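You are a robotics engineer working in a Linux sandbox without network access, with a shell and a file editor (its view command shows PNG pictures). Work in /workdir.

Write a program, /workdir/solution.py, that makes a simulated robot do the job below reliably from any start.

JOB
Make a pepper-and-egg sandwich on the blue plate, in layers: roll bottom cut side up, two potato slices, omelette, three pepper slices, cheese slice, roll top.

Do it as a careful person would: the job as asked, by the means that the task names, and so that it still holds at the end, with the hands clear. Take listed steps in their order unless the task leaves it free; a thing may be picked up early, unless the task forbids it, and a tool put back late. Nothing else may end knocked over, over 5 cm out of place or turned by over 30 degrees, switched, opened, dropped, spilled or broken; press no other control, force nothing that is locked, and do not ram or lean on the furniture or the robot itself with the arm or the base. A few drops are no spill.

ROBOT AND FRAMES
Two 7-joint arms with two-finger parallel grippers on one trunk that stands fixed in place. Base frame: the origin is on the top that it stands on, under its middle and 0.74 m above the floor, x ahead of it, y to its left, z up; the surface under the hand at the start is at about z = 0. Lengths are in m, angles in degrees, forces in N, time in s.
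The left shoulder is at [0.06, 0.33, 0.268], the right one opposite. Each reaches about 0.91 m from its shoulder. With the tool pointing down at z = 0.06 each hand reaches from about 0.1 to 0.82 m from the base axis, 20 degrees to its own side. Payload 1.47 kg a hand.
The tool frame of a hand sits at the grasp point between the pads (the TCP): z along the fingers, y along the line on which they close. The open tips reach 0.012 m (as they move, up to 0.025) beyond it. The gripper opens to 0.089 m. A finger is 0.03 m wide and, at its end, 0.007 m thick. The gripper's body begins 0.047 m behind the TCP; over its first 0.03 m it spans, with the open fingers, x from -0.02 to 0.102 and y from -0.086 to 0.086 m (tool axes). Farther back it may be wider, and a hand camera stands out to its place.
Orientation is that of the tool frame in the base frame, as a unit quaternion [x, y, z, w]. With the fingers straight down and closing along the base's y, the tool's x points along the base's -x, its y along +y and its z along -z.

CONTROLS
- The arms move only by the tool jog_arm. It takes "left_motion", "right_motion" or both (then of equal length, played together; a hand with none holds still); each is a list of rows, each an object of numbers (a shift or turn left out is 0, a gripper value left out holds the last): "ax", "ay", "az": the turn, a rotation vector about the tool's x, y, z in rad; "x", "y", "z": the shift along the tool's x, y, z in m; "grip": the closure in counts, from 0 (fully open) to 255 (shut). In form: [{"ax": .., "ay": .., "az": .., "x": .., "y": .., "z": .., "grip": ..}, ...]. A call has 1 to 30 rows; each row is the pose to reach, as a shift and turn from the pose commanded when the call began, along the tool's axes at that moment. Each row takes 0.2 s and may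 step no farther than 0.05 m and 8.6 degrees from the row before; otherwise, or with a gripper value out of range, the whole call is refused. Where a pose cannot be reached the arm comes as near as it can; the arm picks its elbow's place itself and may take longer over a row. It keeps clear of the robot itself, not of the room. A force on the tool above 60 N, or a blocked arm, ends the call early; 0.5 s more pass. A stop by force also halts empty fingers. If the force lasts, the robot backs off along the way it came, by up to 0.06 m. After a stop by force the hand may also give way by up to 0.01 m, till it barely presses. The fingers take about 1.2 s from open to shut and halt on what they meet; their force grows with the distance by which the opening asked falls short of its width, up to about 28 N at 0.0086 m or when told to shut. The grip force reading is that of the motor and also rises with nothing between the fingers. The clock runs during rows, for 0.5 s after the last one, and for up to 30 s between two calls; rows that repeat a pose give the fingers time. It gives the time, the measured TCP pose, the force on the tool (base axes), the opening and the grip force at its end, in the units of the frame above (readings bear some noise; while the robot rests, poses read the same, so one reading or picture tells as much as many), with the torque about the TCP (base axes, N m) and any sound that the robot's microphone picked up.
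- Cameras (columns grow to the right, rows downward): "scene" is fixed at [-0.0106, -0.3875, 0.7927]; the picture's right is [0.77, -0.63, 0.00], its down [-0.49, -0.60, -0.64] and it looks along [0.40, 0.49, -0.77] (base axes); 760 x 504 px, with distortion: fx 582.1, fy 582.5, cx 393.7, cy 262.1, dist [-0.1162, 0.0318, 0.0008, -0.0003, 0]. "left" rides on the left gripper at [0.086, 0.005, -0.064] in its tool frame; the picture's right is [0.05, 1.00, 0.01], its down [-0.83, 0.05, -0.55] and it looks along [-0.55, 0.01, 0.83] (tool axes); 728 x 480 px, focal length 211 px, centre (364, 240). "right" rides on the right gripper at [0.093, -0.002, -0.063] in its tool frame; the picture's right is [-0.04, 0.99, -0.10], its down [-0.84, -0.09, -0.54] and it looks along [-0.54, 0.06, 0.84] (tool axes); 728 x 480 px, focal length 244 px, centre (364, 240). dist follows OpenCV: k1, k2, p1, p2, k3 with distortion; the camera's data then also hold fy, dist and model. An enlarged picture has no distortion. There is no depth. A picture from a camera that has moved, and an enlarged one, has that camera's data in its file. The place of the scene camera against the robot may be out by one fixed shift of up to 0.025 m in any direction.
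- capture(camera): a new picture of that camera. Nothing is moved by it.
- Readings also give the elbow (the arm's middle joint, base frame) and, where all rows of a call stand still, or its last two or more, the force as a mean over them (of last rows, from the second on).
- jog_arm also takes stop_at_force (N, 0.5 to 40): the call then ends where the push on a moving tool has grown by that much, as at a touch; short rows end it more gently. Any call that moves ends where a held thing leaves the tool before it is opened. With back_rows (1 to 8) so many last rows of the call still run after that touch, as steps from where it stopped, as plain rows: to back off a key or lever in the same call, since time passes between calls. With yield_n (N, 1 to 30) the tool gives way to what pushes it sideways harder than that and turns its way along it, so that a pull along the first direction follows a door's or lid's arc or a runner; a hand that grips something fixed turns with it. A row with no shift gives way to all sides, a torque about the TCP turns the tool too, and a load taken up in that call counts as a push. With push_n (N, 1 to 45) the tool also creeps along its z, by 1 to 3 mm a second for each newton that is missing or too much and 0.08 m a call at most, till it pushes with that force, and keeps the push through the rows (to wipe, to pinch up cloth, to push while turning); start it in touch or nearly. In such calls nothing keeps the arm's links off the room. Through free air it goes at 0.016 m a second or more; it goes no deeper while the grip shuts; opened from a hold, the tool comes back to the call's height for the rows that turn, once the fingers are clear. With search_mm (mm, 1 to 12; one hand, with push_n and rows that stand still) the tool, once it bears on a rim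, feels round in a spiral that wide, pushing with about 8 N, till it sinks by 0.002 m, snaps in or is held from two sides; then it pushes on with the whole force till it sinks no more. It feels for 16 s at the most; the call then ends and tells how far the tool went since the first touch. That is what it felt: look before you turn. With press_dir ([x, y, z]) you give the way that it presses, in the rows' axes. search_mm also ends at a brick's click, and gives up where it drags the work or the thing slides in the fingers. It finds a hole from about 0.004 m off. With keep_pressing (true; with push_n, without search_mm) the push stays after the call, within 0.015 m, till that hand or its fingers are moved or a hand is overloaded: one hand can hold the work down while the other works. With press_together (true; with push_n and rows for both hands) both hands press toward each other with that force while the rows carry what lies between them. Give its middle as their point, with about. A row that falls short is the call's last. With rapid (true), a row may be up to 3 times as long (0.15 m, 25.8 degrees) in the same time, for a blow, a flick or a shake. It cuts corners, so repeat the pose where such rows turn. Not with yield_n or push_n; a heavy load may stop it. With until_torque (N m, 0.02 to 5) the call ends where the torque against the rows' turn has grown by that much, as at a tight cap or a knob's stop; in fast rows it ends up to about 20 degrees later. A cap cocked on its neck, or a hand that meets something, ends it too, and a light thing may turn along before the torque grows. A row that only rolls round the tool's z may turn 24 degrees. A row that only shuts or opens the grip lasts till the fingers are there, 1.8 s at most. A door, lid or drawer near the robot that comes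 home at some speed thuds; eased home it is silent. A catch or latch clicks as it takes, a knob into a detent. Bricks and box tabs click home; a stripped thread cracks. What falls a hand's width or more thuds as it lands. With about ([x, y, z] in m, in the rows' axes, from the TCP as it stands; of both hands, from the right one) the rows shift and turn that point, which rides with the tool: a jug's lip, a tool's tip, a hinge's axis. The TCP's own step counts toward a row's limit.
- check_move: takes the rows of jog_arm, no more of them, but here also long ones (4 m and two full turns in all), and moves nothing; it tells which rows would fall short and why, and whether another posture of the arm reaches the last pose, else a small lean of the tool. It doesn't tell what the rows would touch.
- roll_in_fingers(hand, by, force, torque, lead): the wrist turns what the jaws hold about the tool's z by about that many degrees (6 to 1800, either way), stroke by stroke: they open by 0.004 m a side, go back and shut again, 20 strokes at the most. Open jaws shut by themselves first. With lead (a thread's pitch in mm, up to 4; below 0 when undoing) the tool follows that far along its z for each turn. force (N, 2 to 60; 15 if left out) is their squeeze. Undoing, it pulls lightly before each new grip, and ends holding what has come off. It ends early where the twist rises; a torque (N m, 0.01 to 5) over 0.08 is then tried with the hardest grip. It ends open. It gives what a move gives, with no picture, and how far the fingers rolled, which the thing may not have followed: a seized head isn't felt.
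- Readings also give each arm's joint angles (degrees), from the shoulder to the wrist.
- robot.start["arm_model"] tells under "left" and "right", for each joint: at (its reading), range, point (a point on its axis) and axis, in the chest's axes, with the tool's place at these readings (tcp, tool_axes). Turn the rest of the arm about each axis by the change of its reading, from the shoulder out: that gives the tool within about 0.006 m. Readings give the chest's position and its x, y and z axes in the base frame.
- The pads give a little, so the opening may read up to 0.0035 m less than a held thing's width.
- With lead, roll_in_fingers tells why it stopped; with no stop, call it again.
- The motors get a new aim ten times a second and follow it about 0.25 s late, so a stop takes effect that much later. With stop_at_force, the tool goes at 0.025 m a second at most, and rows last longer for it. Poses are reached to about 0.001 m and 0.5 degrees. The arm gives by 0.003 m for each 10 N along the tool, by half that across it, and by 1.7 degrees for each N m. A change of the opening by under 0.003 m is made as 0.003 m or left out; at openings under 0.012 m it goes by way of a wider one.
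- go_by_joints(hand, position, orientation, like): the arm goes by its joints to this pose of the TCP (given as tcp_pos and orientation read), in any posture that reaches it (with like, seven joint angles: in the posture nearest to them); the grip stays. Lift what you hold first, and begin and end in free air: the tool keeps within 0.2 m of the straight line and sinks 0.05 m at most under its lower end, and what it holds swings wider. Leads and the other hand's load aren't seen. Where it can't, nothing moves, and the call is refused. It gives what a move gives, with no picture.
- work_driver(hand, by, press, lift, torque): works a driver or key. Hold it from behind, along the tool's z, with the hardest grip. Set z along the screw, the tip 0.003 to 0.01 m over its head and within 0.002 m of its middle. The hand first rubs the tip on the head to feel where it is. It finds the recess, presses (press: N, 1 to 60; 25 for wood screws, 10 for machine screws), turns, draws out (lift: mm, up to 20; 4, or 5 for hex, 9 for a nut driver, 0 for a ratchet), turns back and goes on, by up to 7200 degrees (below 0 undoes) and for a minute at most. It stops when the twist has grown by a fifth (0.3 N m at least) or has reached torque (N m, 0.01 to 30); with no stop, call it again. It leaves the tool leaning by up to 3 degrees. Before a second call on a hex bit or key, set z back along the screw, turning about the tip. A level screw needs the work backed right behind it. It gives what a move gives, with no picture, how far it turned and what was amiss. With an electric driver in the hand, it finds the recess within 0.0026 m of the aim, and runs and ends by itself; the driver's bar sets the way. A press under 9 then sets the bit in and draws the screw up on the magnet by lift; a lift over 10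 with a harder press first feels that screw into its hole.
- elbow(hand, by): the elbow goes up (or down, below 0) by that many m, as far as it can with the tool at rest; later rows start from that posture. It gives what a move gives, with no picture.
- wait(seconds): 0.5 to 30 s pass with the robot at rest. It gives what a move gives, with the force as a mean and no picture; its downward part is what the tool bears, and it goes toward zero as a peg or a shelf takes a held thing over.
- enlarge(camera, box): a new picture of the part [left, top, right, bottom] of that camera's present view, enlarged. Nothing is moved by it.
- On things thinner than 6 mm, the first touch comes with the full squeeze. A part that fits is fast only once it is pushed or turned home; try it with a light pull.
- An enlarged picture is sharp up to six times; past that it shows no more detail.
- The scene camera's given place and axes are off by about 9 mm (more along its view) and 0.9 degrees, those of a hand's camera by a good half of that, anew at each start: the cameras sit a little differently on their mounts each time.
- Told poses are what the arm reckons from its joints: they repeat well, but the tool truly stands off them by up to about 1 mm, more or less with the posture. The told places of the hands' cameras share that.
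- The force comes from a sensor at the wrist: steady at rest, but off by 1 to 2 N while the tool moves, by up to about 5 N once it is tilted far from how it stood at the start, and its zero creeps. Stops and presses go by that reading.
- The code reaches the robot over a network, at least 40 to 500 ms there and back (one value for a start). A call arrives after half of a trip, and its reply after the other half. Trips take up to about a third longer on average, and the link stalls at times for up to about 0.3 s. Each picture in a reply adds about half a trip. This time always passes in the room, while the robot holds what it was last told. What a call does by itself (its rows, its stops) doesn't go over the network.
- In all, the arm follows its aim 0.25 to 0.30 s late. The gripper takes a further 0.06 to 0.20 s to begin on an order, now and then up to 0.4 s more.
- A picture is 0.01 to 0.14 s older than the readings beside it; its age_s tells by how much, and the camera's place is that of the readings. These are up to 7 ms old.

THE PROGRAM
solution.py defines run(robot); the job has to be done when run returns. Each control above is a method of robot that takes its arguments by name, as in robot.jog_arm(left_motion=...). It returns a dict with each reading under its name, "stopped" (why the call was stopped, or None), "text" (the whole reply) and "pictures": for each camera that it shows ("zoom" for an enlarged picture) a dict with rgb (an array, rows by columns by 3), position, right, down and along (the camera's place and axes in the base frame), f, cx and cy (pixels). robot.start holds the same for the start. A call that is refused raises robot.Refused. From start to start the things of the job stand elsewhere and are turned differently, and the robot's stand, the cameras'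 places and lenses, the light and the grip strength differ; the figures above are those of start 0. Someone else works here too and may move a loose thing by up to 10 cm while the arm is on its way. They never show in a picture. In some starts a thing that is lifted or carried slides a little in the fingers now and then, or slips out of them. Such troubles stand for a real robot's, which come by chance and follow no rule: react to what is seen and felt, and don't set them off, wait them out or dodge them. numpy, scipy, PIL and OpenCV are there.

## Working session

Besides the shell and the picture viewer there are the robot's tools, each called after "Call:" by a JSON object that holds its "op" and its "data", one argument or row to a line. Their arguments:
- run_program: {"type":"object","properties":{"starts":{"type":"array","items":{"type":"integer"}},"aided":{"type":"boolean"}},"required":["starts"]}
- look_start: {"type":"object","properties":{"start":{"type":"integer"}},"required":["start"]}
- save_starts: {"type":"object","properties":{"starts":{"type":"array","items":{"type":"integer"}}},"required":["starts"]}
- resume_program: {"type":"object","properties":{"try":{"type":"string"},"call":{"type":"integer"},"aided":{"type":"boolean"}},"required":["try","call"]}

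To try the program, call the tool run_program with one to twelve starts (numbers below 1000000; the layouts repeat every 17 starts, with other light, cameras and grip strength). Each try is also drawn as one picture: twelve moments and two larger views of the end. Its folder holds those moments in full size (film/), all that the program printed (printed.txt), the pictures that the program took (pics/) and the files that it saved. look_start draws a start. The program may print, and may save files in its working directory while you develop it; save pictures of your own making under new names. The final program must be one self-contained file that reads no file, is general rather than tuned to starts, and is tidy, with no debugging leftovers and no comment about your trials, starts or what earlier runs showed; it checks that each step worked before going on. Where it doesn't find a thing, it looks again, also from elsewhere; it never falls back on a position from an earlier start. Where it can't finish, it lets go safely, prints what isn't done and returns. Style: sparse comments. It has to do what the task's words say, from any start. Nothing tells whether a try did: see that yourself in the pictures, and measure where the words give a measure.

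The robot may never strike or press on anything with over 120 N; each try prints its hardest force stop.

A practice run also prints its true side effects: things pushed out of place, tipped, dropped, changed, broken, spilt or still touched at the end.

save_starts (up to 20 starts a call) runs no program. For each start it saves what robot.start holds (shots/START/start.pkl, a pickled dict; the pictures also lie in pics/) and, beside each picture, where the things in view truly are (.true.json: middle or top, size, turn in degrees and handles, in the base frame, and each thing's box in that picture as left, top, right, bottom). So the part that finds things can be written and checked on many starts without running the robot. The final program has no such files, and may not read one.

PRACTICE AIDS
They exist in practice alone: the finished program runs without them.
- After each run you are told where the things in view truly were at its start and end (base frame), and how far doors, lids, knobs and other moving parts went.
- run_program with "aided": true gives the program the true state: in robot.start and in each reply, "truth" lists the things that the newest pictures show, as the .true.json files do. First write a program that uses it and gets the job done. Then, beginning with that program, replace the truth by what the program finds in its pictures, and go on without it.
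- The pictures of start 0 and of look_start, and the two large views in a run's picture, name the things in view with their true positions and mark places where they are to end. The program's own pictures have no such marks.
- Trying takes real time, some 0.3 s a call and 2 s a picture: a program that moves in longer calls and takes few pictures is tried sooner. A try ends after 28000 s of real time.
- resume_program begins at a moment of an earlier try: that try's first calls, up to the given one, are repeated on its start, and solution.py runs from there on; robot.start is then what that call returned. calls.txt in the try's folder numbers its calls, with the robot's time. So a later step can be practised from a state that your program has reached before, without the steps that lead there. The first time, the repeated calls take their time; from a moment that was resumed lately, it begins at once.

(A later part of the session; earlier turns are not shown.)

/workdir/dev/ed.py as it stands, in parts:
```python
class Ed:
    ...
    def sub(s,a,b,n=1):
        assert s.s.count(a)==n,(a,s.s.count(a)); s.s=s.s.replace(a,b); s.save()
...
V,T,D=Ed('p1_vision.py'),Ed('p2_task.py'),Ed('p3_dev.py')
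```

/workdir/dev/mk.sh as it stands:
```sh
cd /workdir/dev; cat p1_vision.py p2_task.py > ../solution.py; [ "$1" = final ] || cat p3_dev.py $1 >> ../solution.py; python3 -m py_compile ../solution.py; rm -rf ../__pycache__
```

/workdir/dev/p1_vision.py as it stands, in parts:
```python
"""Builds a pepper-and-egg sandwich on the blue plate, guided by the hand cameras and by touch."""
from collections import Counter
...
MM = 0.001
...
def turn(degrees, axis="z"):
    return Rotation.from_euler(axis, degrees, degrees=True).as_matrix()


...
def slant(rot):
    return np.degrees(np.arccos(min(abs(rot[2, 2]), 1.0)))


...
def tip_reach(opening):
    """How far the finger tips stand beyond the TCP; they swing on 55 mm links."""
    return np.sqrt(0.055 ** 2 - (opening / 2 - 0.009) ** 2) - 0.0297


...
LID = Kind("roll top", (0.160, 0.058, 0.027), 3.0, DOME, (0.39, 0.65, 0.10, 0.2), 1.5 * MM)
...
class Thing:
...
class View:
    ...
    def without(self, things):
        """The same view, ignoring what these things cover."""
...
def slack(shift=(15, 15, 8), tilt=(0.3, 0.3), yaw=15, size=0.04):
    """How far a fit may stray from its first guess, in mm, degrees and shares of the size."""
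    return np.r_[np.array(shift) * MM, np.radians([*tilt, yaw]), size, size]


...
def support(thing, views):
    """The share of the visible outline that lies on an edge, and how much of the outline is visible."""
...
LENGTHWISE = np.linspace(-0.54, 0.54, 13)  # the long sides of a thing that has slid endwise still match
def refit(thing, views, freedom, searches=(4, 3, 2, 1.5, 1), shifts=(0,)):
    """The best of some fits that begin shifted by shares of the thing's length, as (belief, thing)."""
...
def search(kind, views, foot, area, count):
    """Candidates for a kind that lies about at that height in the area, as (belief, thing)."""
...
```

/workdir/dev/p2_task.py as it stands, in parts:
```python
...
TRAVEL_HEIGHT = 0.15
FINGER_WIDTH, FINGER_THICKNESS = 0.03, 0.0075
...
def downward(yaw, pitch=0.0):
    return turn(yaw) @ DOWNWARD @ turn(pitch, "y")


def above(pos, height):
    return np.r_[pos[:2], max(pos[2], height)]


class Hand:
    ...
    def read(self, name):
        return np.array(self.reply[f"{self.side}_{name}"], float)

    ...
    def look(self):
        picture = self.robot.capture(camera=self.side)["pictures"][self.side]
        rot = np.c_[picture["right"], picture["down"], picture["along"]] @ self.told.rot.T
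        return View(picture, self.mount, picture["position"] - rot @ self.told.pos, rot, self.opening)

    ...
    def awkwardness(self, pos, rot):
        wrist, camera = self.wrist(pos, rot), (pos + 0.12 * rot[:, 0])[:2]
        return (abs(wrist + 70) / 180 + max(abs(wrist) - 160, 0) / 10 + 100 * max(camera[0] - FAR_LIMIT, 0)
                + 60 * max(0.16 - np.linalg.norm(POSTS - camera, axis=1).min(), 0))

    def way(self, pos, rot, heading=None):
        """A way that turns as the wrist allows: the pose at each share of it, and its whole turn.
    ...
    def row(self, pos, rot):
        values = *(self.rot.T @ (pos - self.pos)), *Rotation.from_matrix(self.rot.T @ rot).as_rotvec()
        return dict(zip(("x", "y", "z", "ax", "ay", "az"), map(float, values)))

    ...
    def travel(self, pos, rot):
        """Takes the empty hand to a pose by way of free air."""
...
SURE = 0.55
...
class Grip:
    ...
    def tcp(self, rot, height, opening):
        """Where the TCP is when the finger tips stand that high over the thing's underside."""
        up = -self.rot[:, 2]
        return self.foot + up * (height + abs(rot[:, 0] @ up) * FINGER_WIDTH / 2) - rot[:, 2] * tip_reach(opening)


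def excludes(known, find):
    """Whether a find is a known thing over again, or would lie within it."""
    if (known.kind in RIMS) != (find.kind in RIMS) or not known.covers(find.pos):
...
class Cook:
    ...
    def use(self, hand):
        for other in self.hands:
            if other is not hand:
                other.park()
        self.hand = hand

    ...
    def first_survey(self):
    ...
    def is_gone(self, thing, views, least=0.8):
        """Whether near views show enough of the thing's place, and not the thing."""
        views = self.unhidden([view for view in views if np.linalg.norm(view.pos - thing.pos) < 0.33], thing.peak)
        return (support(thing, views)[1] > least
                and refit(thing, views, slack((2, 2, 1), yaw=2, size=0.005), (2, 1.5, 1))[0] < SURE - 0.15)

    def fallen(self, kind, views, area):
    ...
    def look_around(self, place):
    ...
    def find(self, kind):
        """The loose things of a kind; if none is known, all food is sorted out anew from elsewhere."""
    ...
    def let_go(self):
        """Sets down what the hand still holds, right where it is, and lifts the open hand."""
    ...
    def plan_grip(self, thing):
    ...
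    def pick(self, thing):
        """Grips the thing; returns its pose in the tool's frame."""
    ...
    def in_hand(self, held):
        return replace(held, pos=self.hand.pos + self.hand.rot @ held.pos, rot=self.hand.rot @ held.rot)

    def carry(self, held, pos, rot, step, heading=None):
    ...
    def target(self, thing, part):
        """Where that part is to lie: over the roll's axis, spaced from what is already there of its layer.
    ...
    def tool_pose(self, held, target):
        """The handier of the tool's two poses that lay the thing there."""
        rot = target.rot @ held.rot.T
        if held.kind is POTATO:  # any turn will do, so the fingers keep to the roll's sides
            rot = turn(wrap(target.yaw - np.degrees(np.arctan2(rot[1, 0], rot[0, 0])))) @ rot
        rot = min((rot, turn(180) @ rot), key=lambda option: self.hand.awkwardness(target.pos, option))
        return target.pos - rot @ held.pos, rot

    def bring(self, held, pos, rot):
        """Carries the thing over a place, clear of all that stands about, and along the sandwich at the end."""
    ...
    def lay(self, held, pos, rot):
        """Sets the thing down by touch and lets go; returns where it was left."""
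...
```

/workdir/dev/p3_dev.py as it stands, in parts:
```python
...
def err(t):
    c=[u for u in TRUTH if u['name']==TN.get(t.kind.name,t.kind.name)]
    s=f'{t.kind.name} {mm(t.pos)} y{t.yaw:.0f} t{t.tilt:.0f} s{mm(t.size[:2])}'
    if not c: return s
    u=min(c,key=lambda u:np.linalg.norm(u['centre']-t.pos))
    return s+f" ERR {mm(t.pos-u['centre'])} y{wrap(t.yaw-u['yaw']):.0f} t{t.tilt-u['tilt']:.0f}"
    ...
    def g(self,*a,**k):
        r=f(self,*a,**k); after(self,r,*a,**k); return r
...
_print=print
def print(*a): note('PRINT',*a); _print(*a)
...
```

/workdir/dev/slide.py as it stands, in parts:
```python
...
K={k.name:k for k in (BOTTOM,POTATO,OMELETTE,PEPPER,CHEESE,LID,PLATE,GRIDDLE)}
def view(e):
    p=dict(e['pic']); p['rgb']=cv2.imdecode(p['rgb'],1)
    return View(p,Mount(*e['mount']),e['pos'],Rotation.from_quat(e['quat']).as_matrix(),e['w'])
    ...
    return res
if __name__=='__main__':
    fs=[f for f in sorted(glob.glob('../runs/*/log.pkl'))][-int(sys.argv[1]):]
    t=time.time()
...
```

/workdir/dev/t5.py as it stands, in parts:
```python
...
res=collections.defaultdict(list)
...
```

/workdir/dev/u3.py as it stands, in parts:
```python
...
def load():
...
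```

View /workdir/dev/o.png

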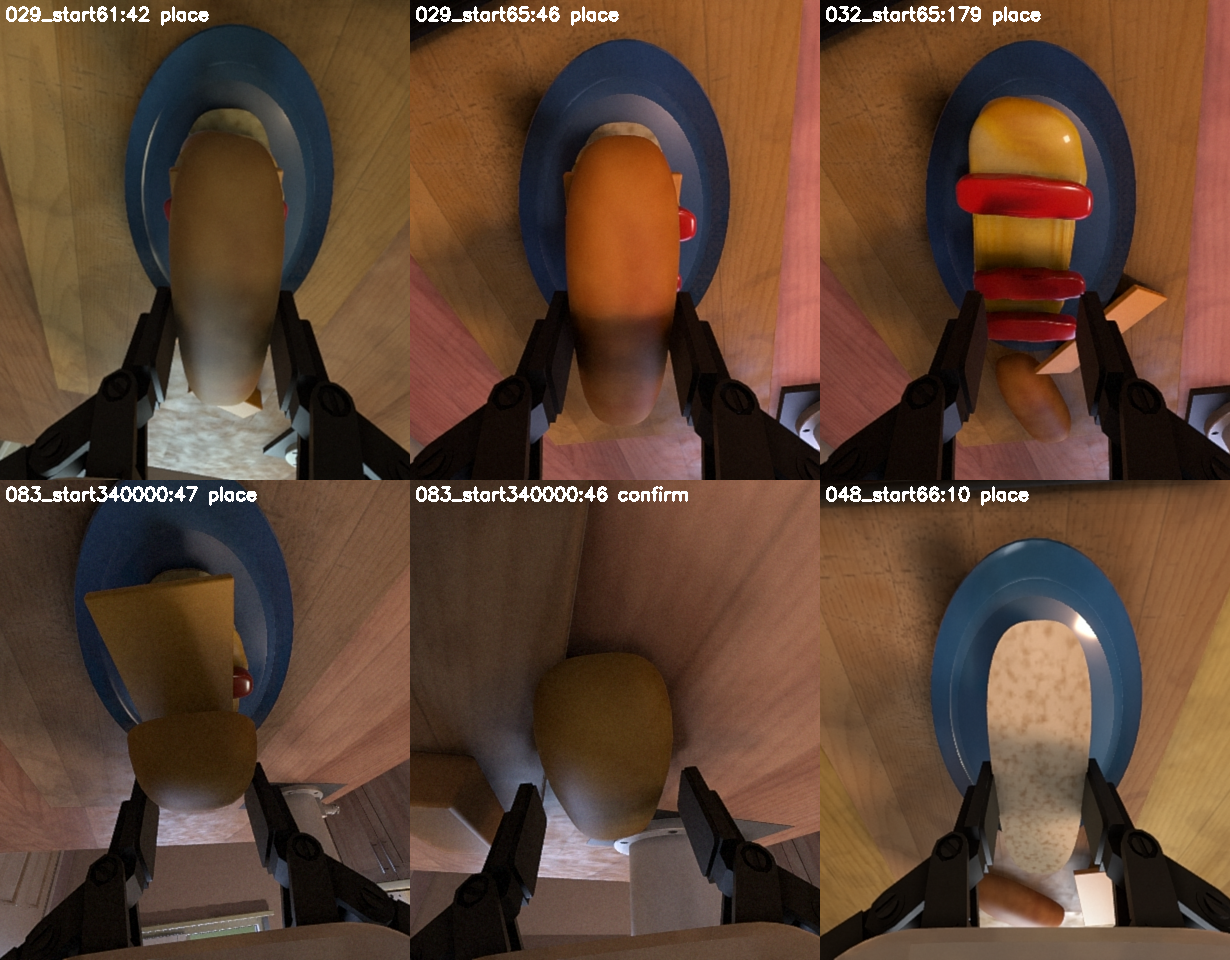

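```bash
cd /workdir; python3 - <<'E'
import glob,re,collections
C=collections.defaultdict(list)
for f in sorted(glob.glob('runs/*/notes.txt')):
    if int(f[5:8])<28: continue
    t=open(f).read().split('GRIP ')[1:]
    for b in t:
        m=re.search(r'lean (-?\d+)',b); k=re.search(r'confirm b\S+ v\S+ d\[.*?\] (\w+(?: \w+)?) \[.*?\] y\S+ t(\d+)',b); p=re.search(r'pinch \S+ True',b)
        if m and k and p:
            C[k[1],int(m[1])].append(('slipped' in b, f[5:].split('/')[0]))
for k in sorted(C):
    v=C[k]; print(k,len(v),sum(a for a,_ in v), [n for a,n in v] if k[0] in('roll top','roll bottom','cheese slice') and k[1] else '')
E
```

```text
('cheese slice', 0) 66 16 
('omelette', 0) 65 9 
('pepper slice', 0) 211 46 
('potato slice', 0) 129 22 
('roll bottom', 0) 66 9 
('roll top', -20) 15 3 ['029_start68', '032_start68', '072_start340000', '078_start340000', '078_start340017', '078_start612000', '078_start68', '080_start17', '080_start17', '080_start340000', '080_start340000', '080_start340017', '080_start612000', '083_start340000', '083_start340000']
('roll top', -10) 14 8 ['072_start340000', '078_start340000', '078_start340000', '078_start340017', '078_start340017', '078_start68', '080_start17', '080_start17', '080_start17', '080_start340000', '080_start340000', '080_start340000', '080_start340017', '083_start612000']
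('roll top', 0) 84 14 
('roll top', 10) 1 0 ['078_start340000']
```

```bash
cd /workdir/dev; cat > gone.py <<'E'
import pickle,glob,sys,cv2,re,numpy as np,time
from multiprocessing import Pool
from p1_vision import *
from slide import view,K
def test(t,vs):
    vs=[v for v in vs if np.linalg.norm(v.pos-t.pos)<0.33]
    if not vs: return None
    vis=support(t,vs)[1]
    b0=refit(t,vs,slack((2,2,1),yaw=2,size=0.005),(2,1.5,1))[0]
    b,s=refit(t,vs,slack((4,2,1),yaw=2,size=0.005),(3,2,1.5,1),LENGTHWISE)
    out=[vis,b0,b,np.linalg.norm(s.pos-t.pos)/MM]
    for d in (-0.025,0.018):
        u=replace(t,pos=t.pos+d*t.rot[:,0])
        b0=refit(u,vs,slack((2,2,1),yaw=2,size=0.005),(2,1.5,1))[0]
        b,s=refit(u,vs,slack((4,2,1),yaw=2,size=0.005),(3,2,1.5,1),LENGTHWISE)
        out+=[b0,b,np.linalg.norm(s.pos-u.pos)/MM]
    return np.array(out)
def work(f):
    L=pickle.load(open(f,'rb')); res=[]; name=f.split('/')[-2]
    if 'mount' not in L[0]: return res
    for blk in open(f.replace('log.pkl','notes.txt')).read().split('update [')[1:]:
        idx=eval('['+blk.split('\n')[0]); n=0
        for l in blk.split('\n')[1:]:
            if not l.startswith('    b'): break
            n+=' S ' in l
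        if not n: continue
        st=[Thing(K[a],*r) for a,*r in L[idx[0]]['fits'][-n:]]; vs=[view(L[i]) for i in idx]
        for t in st:
            if t.kind is st[-1].kind:
                o=test(t,vs)
                if o is not None and o[0]>0.8: res.append((name,idx[0],'upd',t.kind.name,o))
    for i,e in enumerate(L):
        c=L[i-1]
        if e['tag']!='place' or c['tag']!='confirm' or not c['fits']: continue
        n,pos,rot,size=c['fits'][0]; vc=view(c); v=view(e)
        held=Thing(K[n],v.tool_pos+v.tool_rot@(vc.tool_rot.T@(pos-vc.tool_pos)*[1,0,1]),v.tool_rot@vc.tool_rot.T@rot,size)
        for a,*r in e['fits']:
            if a!='blue plate':
                o=test(Thing(K[a],*r),[v.without([held])])
                if o is not None: res.append((name,i,'plc',a,o))
    return res
if __name__=='__main__':
    fs=[f for f in sorted(glob.glob('../runs/*/log.pkl'))][-int(sys.argv[1]):]
    t=time.time()
    with Pool(2) as p: R=sum(p.map(work,fs,1),[])
    pickle.dump(R,open('gone.pkl','wb')); print(len(R),time.time()-t)
    np.set_printoptions(precision=2,suppress=True,linewidth=200)
    for r in R:
        if r[4][3]>7 or r[4][2]<0.4: print(*r[:4],r[4][:4])
    for tag in('upd','plc'):
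      for n in K:
        A=np.array([r[4] for r in R if r[2:4]==(tag,n)])
        if len(A): print(tag,n,len(A),'old caught',(A[:,4]<.4).sum(),(A[:,7]<.4).sum(),'new',((A[:,5]<.4)|(A[:,6]>13)).sum(),((A[:,8]<.4)|(A[:,9]>13)).sum())
E
timeout 570 python3 gone.py 75
```

```text
385 105.15265154838562
028_start41 71 upd pepper slice [3.   0.26 0.26 0.96]
028_start41 71 upd pepper slice [3.   0.26 0.26 1.44]
028_start41 71 upd pepper slice [3.   0.27 0.27 1.56]
028_start47 32 upd potato slice [3.   0.12 0.2  8.34]
028_start47 32 upd potato slice [3.   0.14 0.2  6.88]
028_start47 80 upd cheese slice [3.   0.34 0.4  2.34]
028_start47 64 plc pepper slice [0.65 0.3  0.35 2.87]
028_start47 70 plc pepper slice [0.74 0.37 0.38 2.04]
028_start59 27 upd potato slice [3.   0.29 0.29 0.94]
032_start61 53 upd potato slice [3.   0.26 0.32 6.64]
032_start65 159 plc pepper slice [1.   0.22 0.25 3.43]
032_start65 165 plc pepper slice [1.   0.24 0.25 3.29]
032_start67 102 upd cheese slice [ 3.    0.24  0.3  22.58]
032_start68 109 upd pepper slice [3.   0.34 0.34 1.03]
032_start68 109 upd pepper slice [3.   0.25 0.26 1.27]
032_start68 109 upd pepper slice [3.   0.27 0.27 1.22]
042_start47 18 upd roll bottom [ 0.82  0.48  0.59 11.46]
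076_start27154 33 upd omelette [ 0.83  0.59  0.65 13.84]
076_start27154 64 upd cheese slice [3.   0.31 0.33 9.36]
076_start86912 28 upd potato slice [ 3.    0.28  0.37 16.23]
076_start86912 28 upd potato slice [3.   0.23 0.27 6.44]
076_start911003 63 upd pepper slice [3.   0.22 0.29 2.61]
076_start911003 63 upd pepper slice [3.   0.28 0.28 1.9 ]
076_start911003 63 upd pepper slice [3.   0.29 0.3  2.25]
083_start612000 47 upd cheese slice [3.   0.43 0.59 9.35]
083_start612000 52 plc cheese slice [ 0.67  0.51  0.8  10.28]
upd roll bottom 10 old caught 2 3 new 10 10
upd potato slice 34 old caught 34 32 new 34 34
upd omelette 38 old caught 0 0 new 36 38
upd pepper slice 224 old caught 190 104 new 224 223
upd cheese slice 25 old caught 6 6 new 25 25
plc roll bottom 3 old caught 0 0 new 3 3
plc potato slice 10 old caught 8 4 new 10 10
plc omelette 8 old caught 1 1 new 8 7
plc pepper slice 28 old caught 21 20 new 28 27
plc cheese slice 5 old caught 0 0 new 5 5
```

```bash
cd /workdir/dev; cat x17.py; echo ------; cat x18.py; cat ed.py
```

```text
# lid beside the board's edge
PARTS=((LID,0),)
wrapm(Cook,'roll_opening',lambda s,r,k,w,sh:note(f'  opening {r*1000:.1f} width {w*1000:.1f} short {sh*27:.1f} deeper {s.deeper*1000:.1f}'))
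wrapm(Cook,'nudge',lambda s,r,*a:note('  NUDGED'))
def _run(robot):
    cook=Cook(robot); cook.first_survey()
    for n in range(3):
        note('SETUP')
        for k in range(5):
            try:
                held=cook.pick(cook.find(LID)[0])
                t=lying(LID,[0.165,0.195-0.03*n,cook.board+0.0135],88,held.size)
                pos,rot=cook.tool_pose(held,t); h=cook.hand
                cook.bring(held,pos,rot); cook.carry(held,pos+UP*.002,rot,.01); h.set_opening(.066); cook.let_go(); cook.look_around(t.pos); break
            except Setback as e: print('setup',e); cook.let_go()
        cook.tried.clear(); cook.deeper=0; cook.slipped=False; note('TEST'); _print('TEST')
        try: cook.build()
        except (Setback,NotSeen) as e: print('FAILED',e); break
        cook.things.append(cook.laid.pop(0))
    raise SystemExit
------


def run(robot):
    c=Cook(robot); h=c.hand
    def show(t): _print(t,h.pos.round(3),h.read('joint angles').round(),h.reply['stopped'],h.shortfalls)
    h.rise(); show('rise'); c.look_around(h.pos); show('looked')
    raise SystemExit
class Ed:
    def __init__(s,p): s.p='/workdir/dev/'+p; s.s=open(s.p).read()
    def sub(s,a,b,n=1):
        assert s.s.count(a)==n,(a,s.s.count(a)); s.s=s.s.replace(a,b); s.save()
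    def cut(s,a,b,new=''):
        i=s.s.index(a); j=s.s.index(b,i) if b else len(s.s); s.s=s.s[:i]+new+s.s[j:]; s.save()
    def save(s): open(s.p,'w').write(s.s)
V,T,D=Ed('p1_vision.py'),Ed('p2_task.py'),Ed('p3_dev.py')
```

```bash
cd /workdir/dev; python3 - <<'E'
from ed import *
T.sub('''        """Where the TCP is when the finger tips stand that high over the thing's underside."""
        up = -self.rot[:, 2]
        return self.foot + up * (height + abs(rot[:, 0] @ up) * FINGER_WIDTH / 2) - rot[:, 2] * tip_reach(opening)
''','''        """Where the TCP is when the finger tips stand that high over the thing's underside.
        Leaning fingers hold by their lower corners, so these go toward the middle."""
        up = -self.rot[:, 2]
        slope = rot[:, 0] @ up
        tips = self.foot + up * height + FINGER_WIDTH * (up * abs(slope) / 2 + (rot[:, 0] - up * slope) * slope)
        return tips - rot[:, 2] * tip_reach(opening)
''')
T.sub('''        return (support(thing, views)[1] > least
                and refit(thing, views, slack((2, 2, 1), yaw=2, size=0.005), (2, 1.5, 1))[0] < SURE - 0.15)
''','''        if support(thing, views)[1] <= least:
            return False
        score, seen = refit(thing, views, slack((3, 2, 1), yaw=2, size=0.005), (2.5, 1.5, 1),
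                            LENGTHWISE if thing in self.stack else (0,))
        return score < SURE - 0.15 or np.linalg.norm(seen.pos - thing.pos) > 0.015
''')
E
sed -i 's/slack((4,2,1),yaw=2,size=0.005),(3,2,1.5,1)/slack((3,2,1),yaw=2,size=0.005),(2.5,1.5,1)/; s/>13)/>15)/g; s/(-0.025,0.018)/(-0.028,0.019)/' gone.py
cat > x19.py <<'E'


PARTS=((LID,0),)
_tcp=Grip.tcp
def old_tcp(self, rot, height, opening):
    up = -self.rot[:, 2]
    return self.foot + up * (height + abs(rot[:, 0] @ up) * FINGER_WIDTH / 2) - rot[:, 2] * tip_reach(opening)
def _run(robot):
    cook=Cook(robot); cook.first_survey()
    for n in range(4):
        Grip.tcp=(old_tcp,_tcp)[n%2]
        try:
            t=cook.find(LID)[0]; tg=cook.target(t,0)
            held=cook.pick(t); h=cook.hand; origin=h.pos,h.rot
            pos,rot=cook.tool_pose(held,tg)
            cook.carry(held,above(h.pos,0.125),None,0.015)
            cook.bring(held,pos,rot); h.look()
            _print(n,h.side,'slant',round(slant(rot)),'g',h.squeeze,err(cook.in_hand(held)))
            t=cook.lay(held,*origin); cook.let_go(); cook.look_around(t.pos)
        except Setback as e: print(n,cook.hand.side,e); cook.let_go()
        cook.tried.clear(); cook.deeper=0; cook.slipped=False
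    raise SystemExit
E
bash mk.sh x19.py; timeout 500 python3 gone.py 75 | tail -22
```

```text
032_start68 109 upd pepper slice [3.   0.25 0.26 1.18]
032_start68 109 upd pepper slice [3.   0.27 0.27 1.17]
042_start47 18 upd roll bottom [ 0.82  0.48  0.61 28.38]
076_start27154 33 upd omelette [ 0.83  0.59  0.64 13.72]
076_start27154 64 upd cheese slice [3.   0.31 0.32 2.05]
076_start86912 28 upd potato slice [ 3.    0.28  0.37 16.23]
076_start86912 28 upd potato slice [3.   0.23 0.26 6.12]
076_start911003 63 upd pepper slice [3.   0.22 0.3  1.89]
076_start911003 63 upd pepper slice [3.   0.28 0.28 1.83]
076_start911003 63 upd pepper slice [3.   0.29 0.3  2.28]
083_start612000 47 upd cheese slice [3.   0.43 0.59 9.32]
083_start612000 52 plc cheese slice [ 0.67  0.51  0.8  10.3 ]
upd roll bottom 10 old caught 4 2 new 10 10
upd potato slice 34 old caught 34 32 new 34 32
upd omelette 38 old caught 0 0 new 37 35
upd pepper slice 224 old caught 206 110 new 224 220
upd cheese slice 25 old caught 5 6 new 25 25
plc roll bottom 3 old caught 1 0 new 3 3
plc potato slice 10 old caught 7 5 new 10 10
plc omelette 8 old caught 1 1 new 8 7
plc pepper slice 28 old caught 23 21 new 28 27
plc cheese slice 5 old caught 0 0 new 4 5
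```

Call:
{"op": "run_program", "data": {
  "starts": [340000,17,68,340017],
  "aided": true
}}

```text
start 340000: the program ran to its end; ended at 376 s after 209 calls; force stops 0; side effects: none; picture: runs/084_start340000/film.png
truly, at the start (base frame, m): roll bottom middle [0.545, 0.188, 0.009], turned 91.0 degrees; potato slice middle [0.345, -0.279, 0.021], turned -19.0 degrees; potato slice middle [0.44, -0.273, 0.021], turned -7.0 degrees; omelette middle [0.261, -0.18, 0.023], turned 91.0 degrees; roasted pepper slice middle [0.33, -0.156, 0.02], turned -48.0 degrees; roasted pepper slice middle [0.376, -0.144, 0.02], turned 125.0 degrees; roasted pepper slice middle [0.446, -0.178, 0.02], turned -83.0 degrees; cheese slice middle [0.245, 0.243, 0.038], turned 107.0 degrees; roll top middle [0.168, 0.214, 0.019], turned 90.0 degrees; blue oval plate middle [0.312, 0.048, 0.02], turned -74.0 degrees; beech cutting board middle [0.34, 0.001, 0.006], turned -89.0 degrees; cheddar block middle [0.242, 0.247, 0.024], turned 97.0 degrees; black griddle middle [0.339, -0.207, 0.018], turned 87.0 degrees
truly, at the end (base frame, m): roll bottom middle [0.545, 0.188, 0.009], turned 91.0 degrees; potato slice middle [0.345, -0.279, 0.021], turned -19.0 degrees; potato slice middle [0.44, -0.273, 0.021], turned -7.0 degrees; omelette middle [0.261, -0.18, 0.023], turned 91.0 degrees; roasted pepper slice middle [0.33, -0.156, 0.02], turned -48.0 degrees; roasted pepper slice middle [0.376, -0.144, 0.02], turned 125.0 degrees; roasted pepper slice middle [0.446, -0.178, 0.02], turned -83.0 degrees; cheese slice middle [0.244, 0.245, 0.038], turned 111.0 degrees; roll top middle [0.208, 0.14, 0.03], turned -160.0 degrees; blue oval plate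 middle [0.312, 0.048, 0.02], turned -74.0 degrees; cheddar block middle [0.242, 0.247, 0.024], turned 98.0 degrees; beech cutting board middle [0.34, 0.001, 0.006], turned -89.0 degrees; black griddle middle [0.339, -0.207, 0.018], turned 87.0 degrees
0 left the roll top slipped out of the fingers
1 right the roll top slipped out of the fingers
2 right slant 0 g 2.0 roll top [311.8 47.8 116.0] y105 t0 s[158.8 57.9] ERR [0.8 0.8 1.0] y-1 t-5
3 right slant 0 g 2.0 roll top [312.4 48.6 118.4] y106 t0 s[158.8 57.8] ERR [0.4 0.6 0.4] y-0 t-3

start 17: the program ran to its end; ended at 356 s after 171 calls; force stops 0; side effects: none; picture: runs/084_start17/film.png
truly, at the start (base frame, m): roll bottom middle [0.545, 0.188, 0.009], turned 91.0 degrees; potato slice middle [0.345, -0.279, 0.021], turned -19.0 degrees; potato slice middle [0.44, -0.273, 0.021], turned -7.0 degrees; omelette middle [0.261, -0.18, 0.023], turned 91.0 degrees; roasted pepper slice middle [0.33, -0.156, 0.02], turned -48.0 degrees; roasted pepper slice middle [0.376, -0.144, 0.02], turned 125.0 degrees; roasted pepper slice middle [0.446, -0.178, 0.02], turned -83.0 degrees; cheese slice middle [0.245, 0.243, 0.038], turned 107.0 degrees; roll top middle [0.168, 0.214, 0.019], turned 90.0 degrees; blue oval plate middle [0.312, 0.048, 0.02], turned -74.0 degrees; black griddle middle [0.339, -0.207, 0.018], turned 87.0 degrees; cheddar block middle [0.242, 0.247, 0.024], turned 97.0 degrees; beech cutting board middle [0.34, 0.001, 0.006], turned -89.0 degrees
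truly, at the end (base frame, m): roll bottom middle [0.545, 0.188, 0.009], turned 91.0 degrees; potato slice middle [0.44, -0.273, 0.021], turned -7.0 degrees; roasted pepper slice middle [0.446, -0.178, 0.02], turned -83.0 degrees; cheese slice middle [0.245, 0.243, 0.038], turned 107.0 degrees; roll top middle [0.166, 0.183, 0.014], turned 96.0 degrees; blue oval plate middle [0.312, 0.048, 0.02], turned -74.0 degrees; beech cutting board middle [0.34, 0.001, 0.006], turned -89.0 degrees; napkin middle [0.152, -0.535, 0.017], its own corners [[0.2, -0.508, 0.001], [0.248, -0.583, 0.001], [0.148, -0.604, 0.001], [0.072, -0.41, 0.001]], 33% lying open; black griddle middle [0.339, -0.207, 0.017], turned 87.0 degrees
0 left the roll top slipped out of the fingers
1 right the right hand does not reach [0.38  0.104 0.157]
2 left the roll top slipped out of the fingers
3 left slant 0 g 1.3 roll top [312.7 48.0 105.3] y106 t0 s[159.1 57.5] ERR [0.7 -1.0 1.3] y-0 t-1

start 68: the program ran to its end; ended at 325 s after 178 calls; force stops 0; side effects: none; picture: runs/084_start68/film.png
truly, at the start (base frame, m): roll bottom middle [0.545, 0.188, 0.009], turned 91.0 degrees; potato slice middle [0.345, -0.279, 0.021], turned -19.0 degrees; potato slice middle [0.44, -0.273, 0.021], turned -7.0 degrees; omelette middle [0.261, -0.18, 0.023], turned 91.0 degrees; roasted pepper slice middle [0.33, -0.156, 0.02], turned -48.0 degrees; roasted pepper slice middle [0.376, -0.144, 0.02], turned 125.0 degrees; roasted pepper slice middle [0.446, -0.178, 0.02], turned -83.0 degrees; cheese slice middle [0.245, 0.243, 0.038], turned 107.0 degrees; roll top middle [0.168, 0.214, 0.019], turned 90.0 degrees; blue oval plate middle [0.312, 0.048, 0.02], turned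 -74.0 degrees; black griddle middle [0.339, -0.207, 0.018], turned 87.0 degrees; beech cutting board middle [0.34, 0.001, 0.006], turned -89.0 degrees; cheddar block middle [0.242, 0.247, 0.024], turned 97.0 degrees
truly, at the end (base frame, m): roll bottom middle [0.545, 0.188, 0.009], turned 91.0 degrees; potato slice middle [0.345, -0.279, 0.021], turned -19.0 degrees; potato slice middle [0.44, -0.273, 0.021], turned -7.0 degrees; omelette middle [0.261, -0.18, 0.023], turned 91.0 degrees; roasted pepper slice middle [0.33, -0.156, 0.02], turned -48.0 degrees; roasted pepper slice middle [0.376, -0.144, 0.02], turned 125.0 degrees; roasted pepper slice middle [0.446, -0.178, 0.02], turned -83.0 degrees; cheese slice middle [0.271, 0.247, 0.038], turned 131.0 degrees; roll top middle [0.263, 0.032, 0.04], turned 56.0 degrees; blue oval plate middle [0.312, 0.048, 0.02], turned -74.0 degrees; beech cutting board middle [0.34, 0.001, 0.006], turned -89.0 degrees; cheddar block middle [0.265, 0.247, 0.024], turned 120.0 degrees; napkin middle [0.152, -0.535, 0.017], its own corners [[0.2, -0.508, 0.001], [0.248, -0.583, 0.001], [0.148, -0.604, 0.001], [0.072, -0.41, 0.001]], 33% lying open; black griddle middle [0.339, -0.207, 0.018], turned 87.0 degrees
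0 left slant 20 g 2.2 roll top [311.4 48.4 110.9] y106 t0 s[157.7 58.5] ERR [0.4 -0.6 22.9] y-2 t-53
0 left the roll top slipped out of the fingers
1 left slant 0 g 2.8 roll top [311.0 47.6 115.3] y106 t0 s[158.9 58.0] ERR [-1.0 -0.4 1.3] y-0 t-2
2 left slant 0 g 3.9 roll top [310.8 48.5 115.9] y106 t0 s[159.1 58.2] ERR [-1.2 0.5 0.9] y-0 t-2
3 left slant 0 g 3.8 roll top [311.9 47.8 115.1] y105 t0 s[159.3 58.3] ERR [-0.1 -0.2 0.1] y0 t-1

start 340017: the program ran to its end; ended at 316 s after 221 calls; force stops 0; side effects: none; picture: runs/084_start340017/film.png
truly, at the start (base frame, m): roll bottom middle [0.545, 0.188, 0.009], turned 91.0 degrees; potato slice middle [0.345, -0.279, 0.021], turned -19.0 degrees; potato slice middle [0.44, -0.273, 0.021], turned -7.0 degrees; omelette middle [0.261, -0.18, 0.023], turned 91.0 degrees; roasted pepper slice middle [0.33, -0.156, 0.02], turned -48.0 degrees; roasted pepper slice middle [0.376, -0.144, 0.02], turned 125.0 degrees; roasted pepper slice middle [0.446, -0.178, 0.02], turned -83.0 degrees; cheese slice middle [0.245, 0.243, 0.038], turned 107.0 degrees; roll top middle [0.168, 0.214, 0.019], turned 90.0 degrees; blue oval plate middle [0.312, 0.048, 0.02], turned -74.0 degrees; black griddle middle [0.339, -0.207, 0.018], turned 87.0 degrees; cheddar block middle [0.242, 0.247, 0.024], turned 97.0 degrees; beech cutting board middle [0.34, 0.001, 0.006], turned -89.0 degrees
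truly, at the end (base frame, m): roll bottom middle [0.545, 0.188, 0.009], turned 91.0 degrees; omelette middle [0.261, -0.18, 0.023], turned 91.0 degrees; roasted pepper slice middle [0.33, -0.156, 0.02], turned -48.0 degrees; cheese slice middle [0.245, 0.243, 0.038], turned 107.0 degrees; roll top middle [0.169, 0.215, 0.014], turned 91.0 degrees; blue oval plate middle [0.312, 0.048, 0.02], turned -74.0 degrees; napkin middle [0.152, -0.535, 0.017], its own corners [[0.2, -0.508, 0.001], [0.248, -0.583, 0.001], [0.148, -0.604, 0.001], [0.072, -0.41, 0.001]], 33% lying open; cheddar block middle [0.242, 0.247, 0.024], turned 97.0 degrees; black griddle middle [0.339, -0.207, 0.018], turned 87.0 degrees
0 left slant 20 g 1.4 roll top [312.4 48.3 111.9] y106 t0 s[157.2 57.9] ERR [1.4 -1.7 1.9] y-0 t-3
1 left slant 20 g 1.5 roll top [313.2 48.6 105.5] y106 t0 s[157.6 57.9] ERR [-0.8 -3.4 1.5] y-1 t-9
2 left slant 20 g 0.8 roll top [311.5 47.5 107.1] y106 t0 s[157.8 58.0] ERR [-0.5 -2.5 2.1] y-1 t-9
3 left no hand reaches [0.17  0.216 0.003]
```

```bash
cd /workdir/dev; cat > x20.py <<'E'


def run(robot):
    cook=Cook(robot); cook.first_survey(); R,Lh=cook.hands
    t=cook.find(LID)[0]; g=cook.plan_grip(t); _print(err(t),t.rot[:,2].round(2))
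    cook.use(R); R.travel(np.array([0.31,0.05,0.16]),downward(105))
    for park,yaw in (((0.33,0.54,0.27),110),((0.42,0.62,0.2),110),((0.2,0.75,0.25),140),((0.5,0.45,0.25),90)):
        Lh.travel(np.array(park),downward(yaw)); _print('PARK',park,Lh.read('joint angles').round(),Lh.read('elbow').round(2))
        for flip in (0,180):
            for lean in (0,):
                rot=g.rot@turn(flip)@turn(lean,'y')
                hover,pos=(g.tcp(rot,h,g.opening) for h in (0.05,0)); places=[above(hover,TRAVEL_HEIGHT),hover,pos]
                pose,_=R.way(places[0],rot)
                rows=[R.row(*pose(s)) for s in (0.25,0.5,0.75)]+[R.row(p,rot) for p in places]
                _print(flip,lean,rot[:,0].round(1),round(R.awkwardness(pos,rot),1),robot.check_move(right_motion=rows)['text'][:400])
    raise SystemExit
E
bash mk.sh x20.py; grep -A12 "right (" ../runs/084_start17/notes.txt | cut -c1-200 | head -40
```

```text
GRIP right (0, 0) merit 12.0 gaps 14.0 lean -10
PRINT 1 right the right hand does not reach [0.38  0.104 0.157]
GRIP left (0, 0) merit 12.0 gaps 14.0 lean -10
  #13 confirm b0.80 v1.0 d[-0.3 -0.9 0.1] roll top [166.2 185.3 14.2] y97 t1 s[160.7 57.7] ERR [0.2 -0.7 0.2] y-0 t1
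  feel True left [-0.2 -0.2 13.2] t230.6 [166.3 182.0 31.1] w72.0/71.6 g0.2 Fz1.2
  #14 confirm b0.77 v1.0 d[0.4 0.1 0.4] roll top [166.0 185.7 14.7] y97 t1 s[161.3 58.0] ERR [0.0 -0.3 0.7] y-0 t1
    close t234.6 [166.4 181.7 37.1] w47.6/46.7 g1.0 Fz1.3
    settled t236.1 [166.4 181.7 37.1] w47.6/46.7 g0.9 Fz1.2
  pinch 46.7 True t237.5 [166.4 181.7 37.1] w47.6/46.7 g0.8 Fz1.2 left [ 49 -29  14 178   4  39 -26]
    settled t240.3 [166.3 182.2 38.2] w47.6/46.7 g0.8 Fz-0.5
  STOP stopped in row 7 (left hand): the held thing left the tool; the commanded p t242.3 [166.9 181.9 89.0] w46.8/46.7 g0.1 Fz-0.2
    settled t243.7 [166.9 181.9 88.9] w46.8/46.7 g0.2 Fz-0.1
update [15, 16, 17]
```

Call:
{"op": "run_program", "data": {
  "starts": [340000],
  "aided": true
}}

```text
start 340000: the program ran to its end; ended at 112 s after 49 calls; force stops 0; side effects: none; picture: runs/085_start340000/film.png
truly, at the start (base frame, m): roll bottom middle [0.545, 0.188, 0.009], turned 91.0 degrees; potato slice middle [0.345, -0.279, 0.021], turned -19.0 degrees; potato slice middle [0.44, -0.273, 0.021], turned -7.0 degrees; omelette middle [0.261, -0.18, 0.023], turned 91.0 degrees; roasted pepper slice middle [0.33, -0.156, 0.02], turned -48.0 degrees; roasted pepper slice middle [0.376, -0.144, 0.02], turned 125.0 degrees; roasted pepper slice middle [0.446, -0.178, 0.02], turned -83.0 degrees; cheese slice middle [0.245, 0.243, 0.038], turned 107.0 degrees; roll top middle [0.168, 0.214, 0.019], turned 90.0 degrees; blue oval plate middle [0.312, 0.048, 0.02], turned -74.0 degrees; beech cutting board middle [0.34, 0.001, 0.006], turned -89.0 degrees; cheddar block middle [0.242, 0.247, 0.024], turned 97.0 degrees; black griddle middle [0.339, -0.207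, 0.018], turned 87.0 degrees
truly, at the end (base frame, m): roll bottom middle [0.545, 0.188, 0.009], turned 91.0 degrees; potato slice middle [0.345, -0.279, 0.021], turned -19.0 degrees; potato slice middle [0.44, -0.273, 0.021], turned -7.0 degrees; omelette middle [0.261, -0.18, 0.023], turned 91.0 degrees; roasted pepper slice middle [0.33, -0.156, 0.02], turned -48.0 degrees; roasted pepper slice middle [0.376, -0.144, 0.02], turned 125.0 degrees; roasted pepper slice middle [0.446, -0.178, 0.02], turned -83.0 degrees; cheese slice middle [0.245, 0.243, 0.038], turned 107.0 degrees; roll top middle [0.168, 0.214, 0.019], turned 90.0 degrees; blue oval plate middle [0.312, 0.048, 0.02], turned -74.0 degrees; beech cutting board middle [0.34, 0.001, 0.006], turned -89.0 degrees; cheddar block middle [0.242, 0.247, 0.024], turned 97.0 degrees; black griddle middle [0.339, -0.207, 0.018], turned 87.0 degrees
 0.27) [ -18.  -28.  -17.  135.   -8.   72. -100.] [-0.03  0.32  0.55]
0 0 [ 0. -1. -0.] 2.2 right hand would fall short: row 3, 4, 5, 6 (row 3: the arm would meet the robot's body; short by 0.01 m and 48.0 degrees; no clear posture reaches the last pose from here; it does with the tool turned by [0.0, 15.0, 0.0] degrees about the base axes)
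180 0 [-0.  1.  0.] 3.5 right hand would fall short: row 4, 5, 6 (row 4: the arm would meet the other arm; short by 0.042 m and 31.0 degrees; no clear posture reaches the last pose from here; it does with the tool turned by [0.0, 15.0, 0.0] degrees about the base axes)
PARK (0.42, 0.62, 0.2) [ -16.    0.  -23.  121.    1.   58. -110.] [0.1  0.36 0.56]
0 0 [ 0. -1. -0.] 2.2 right hand would fall short: row 3, 4, 5, 6 (row 3: the arm would meet the robot's body; short by 0.01 m and 48.0 degrees; no clear posture reaches the last pose from here; it does with the tool turned by [0.0, 15.0, 0.0] degrees about the base axes)
180 0 [-0.  1.  0.] 3.5 right hand would fall short: row 4, 5, 6 (row 4: the arm would meet the other arm; short by 0.052 m and 39.0 degrees; no clear posture reaches the last pose from here; it does with the tool turned by [0.0, 15.0, 0.0] degrees about the base axes)
PARK (0.2, 0.75, 0.25) [ -31.   -8.  -38.  120.   -6.   66. -107.] [0.04 0.36 0.56]
0 0 [ 0. -1. -0.] 2.2 right hand would fall short: row 3, 4, 5, 6 (row 3: the arm would meet the robot's body; short by 0.01 m and 48.0 degrees; no clear posture reaches the last pose from here; it does with the tool turned by [0.0, 15.0, 0.0] degrees about the base axes)
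180 0 [-0.  1.  0.] 3.5 right hand would fall short: row 3, 4, 5, 6 (row 3: the arm would meet the other arm; short by 0.005 m and 3.0 degrees; no clear posture reaches the last pose from here; it does with the tool turned by [0.0, 15.0, 0.0] degrees about the base axes)
PARK (0.5, 0.45, 0.25) [  -4.   -3.  -10.  117.   -1.   67. -104.] [0.1  0.34 0.56]
0 0 [ 0. -1. -0.] 2.2 right hand would fall short: row 3, 4, 5, 6 (row 3: the arm would meet the robot's body; short by 0.01 m and 48.0 degrees; no clear posture reaches the last pose from here; it does with the tool turned by [-11.0, 11.0, -2.0] degrees about the base axes)
180 0 [-0.  1.  0.] 3.5 right hand would fall short: row 4, 5, 6 (row 4: the arm would meet the other arm; short by 0.038 m and 29.0 degrees; no clear posture reaches the last pose from here; it does with the tool turned by [0.0, 15.0, 0.0] degrees about the base axes)
```

```bash
cd /workdir/dev; cat > x19.py <<'E'


PARTS=((LID,0),)
SH=[0]
def tcp(self, rot, height, opening):
    up = -self.rot[:, 2]; slope=rot[:,0]@up; al=rot[:,0]-up*slope; al/=np.linalg.norm(al)
    return self.foot + up * (height + abs(slope) * FINGER_WIDTH / 2) - rot[:, 2] * tip_reach(opening)+al*np.clip(slope*6,-1,1)*SH[0]
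Grip.tcp=tcp
def _run(robot):
    cook=Cook(robot); cook.first_survey()
    for sh in (13,16,10):
        SH[0]=sh*MM
        try:
            t=cook.find(LID)[0]; tg=cook.target(t,0)
            held=cook.pick(t); h=cook.hand; origin=h.pos,h.rot
            pos,rot=cook.tool_pose(held,tg); h.look(); e0=err(cook.in_hand(held))
            cook.carry(held,above(h.pos,0.125),None,0.015); h.look(); e1=err(cook.in_hand(held)).split('ERR')[-1]
            cook.bring(held,pos,rot); h.look()
            _print(sh,h.side,'slant',round(slant(rot)),'g',h.squeeze,e0[9:],'|',e1,'|',err(cook.in_hand(held)).split('ERR')[-1])
            t=cook.lay(held,*origin); cook.let_go(); cook.look_around(t.pos)
        except Setback as e: print(sh,cook.hand.side,e); cook.let_go()
        cook.tried.clear(); cook.deeper=0; cook.slipped=False
    raise SystemExit
E
bash mk.sh x19.py
```

```text
(no output)
```

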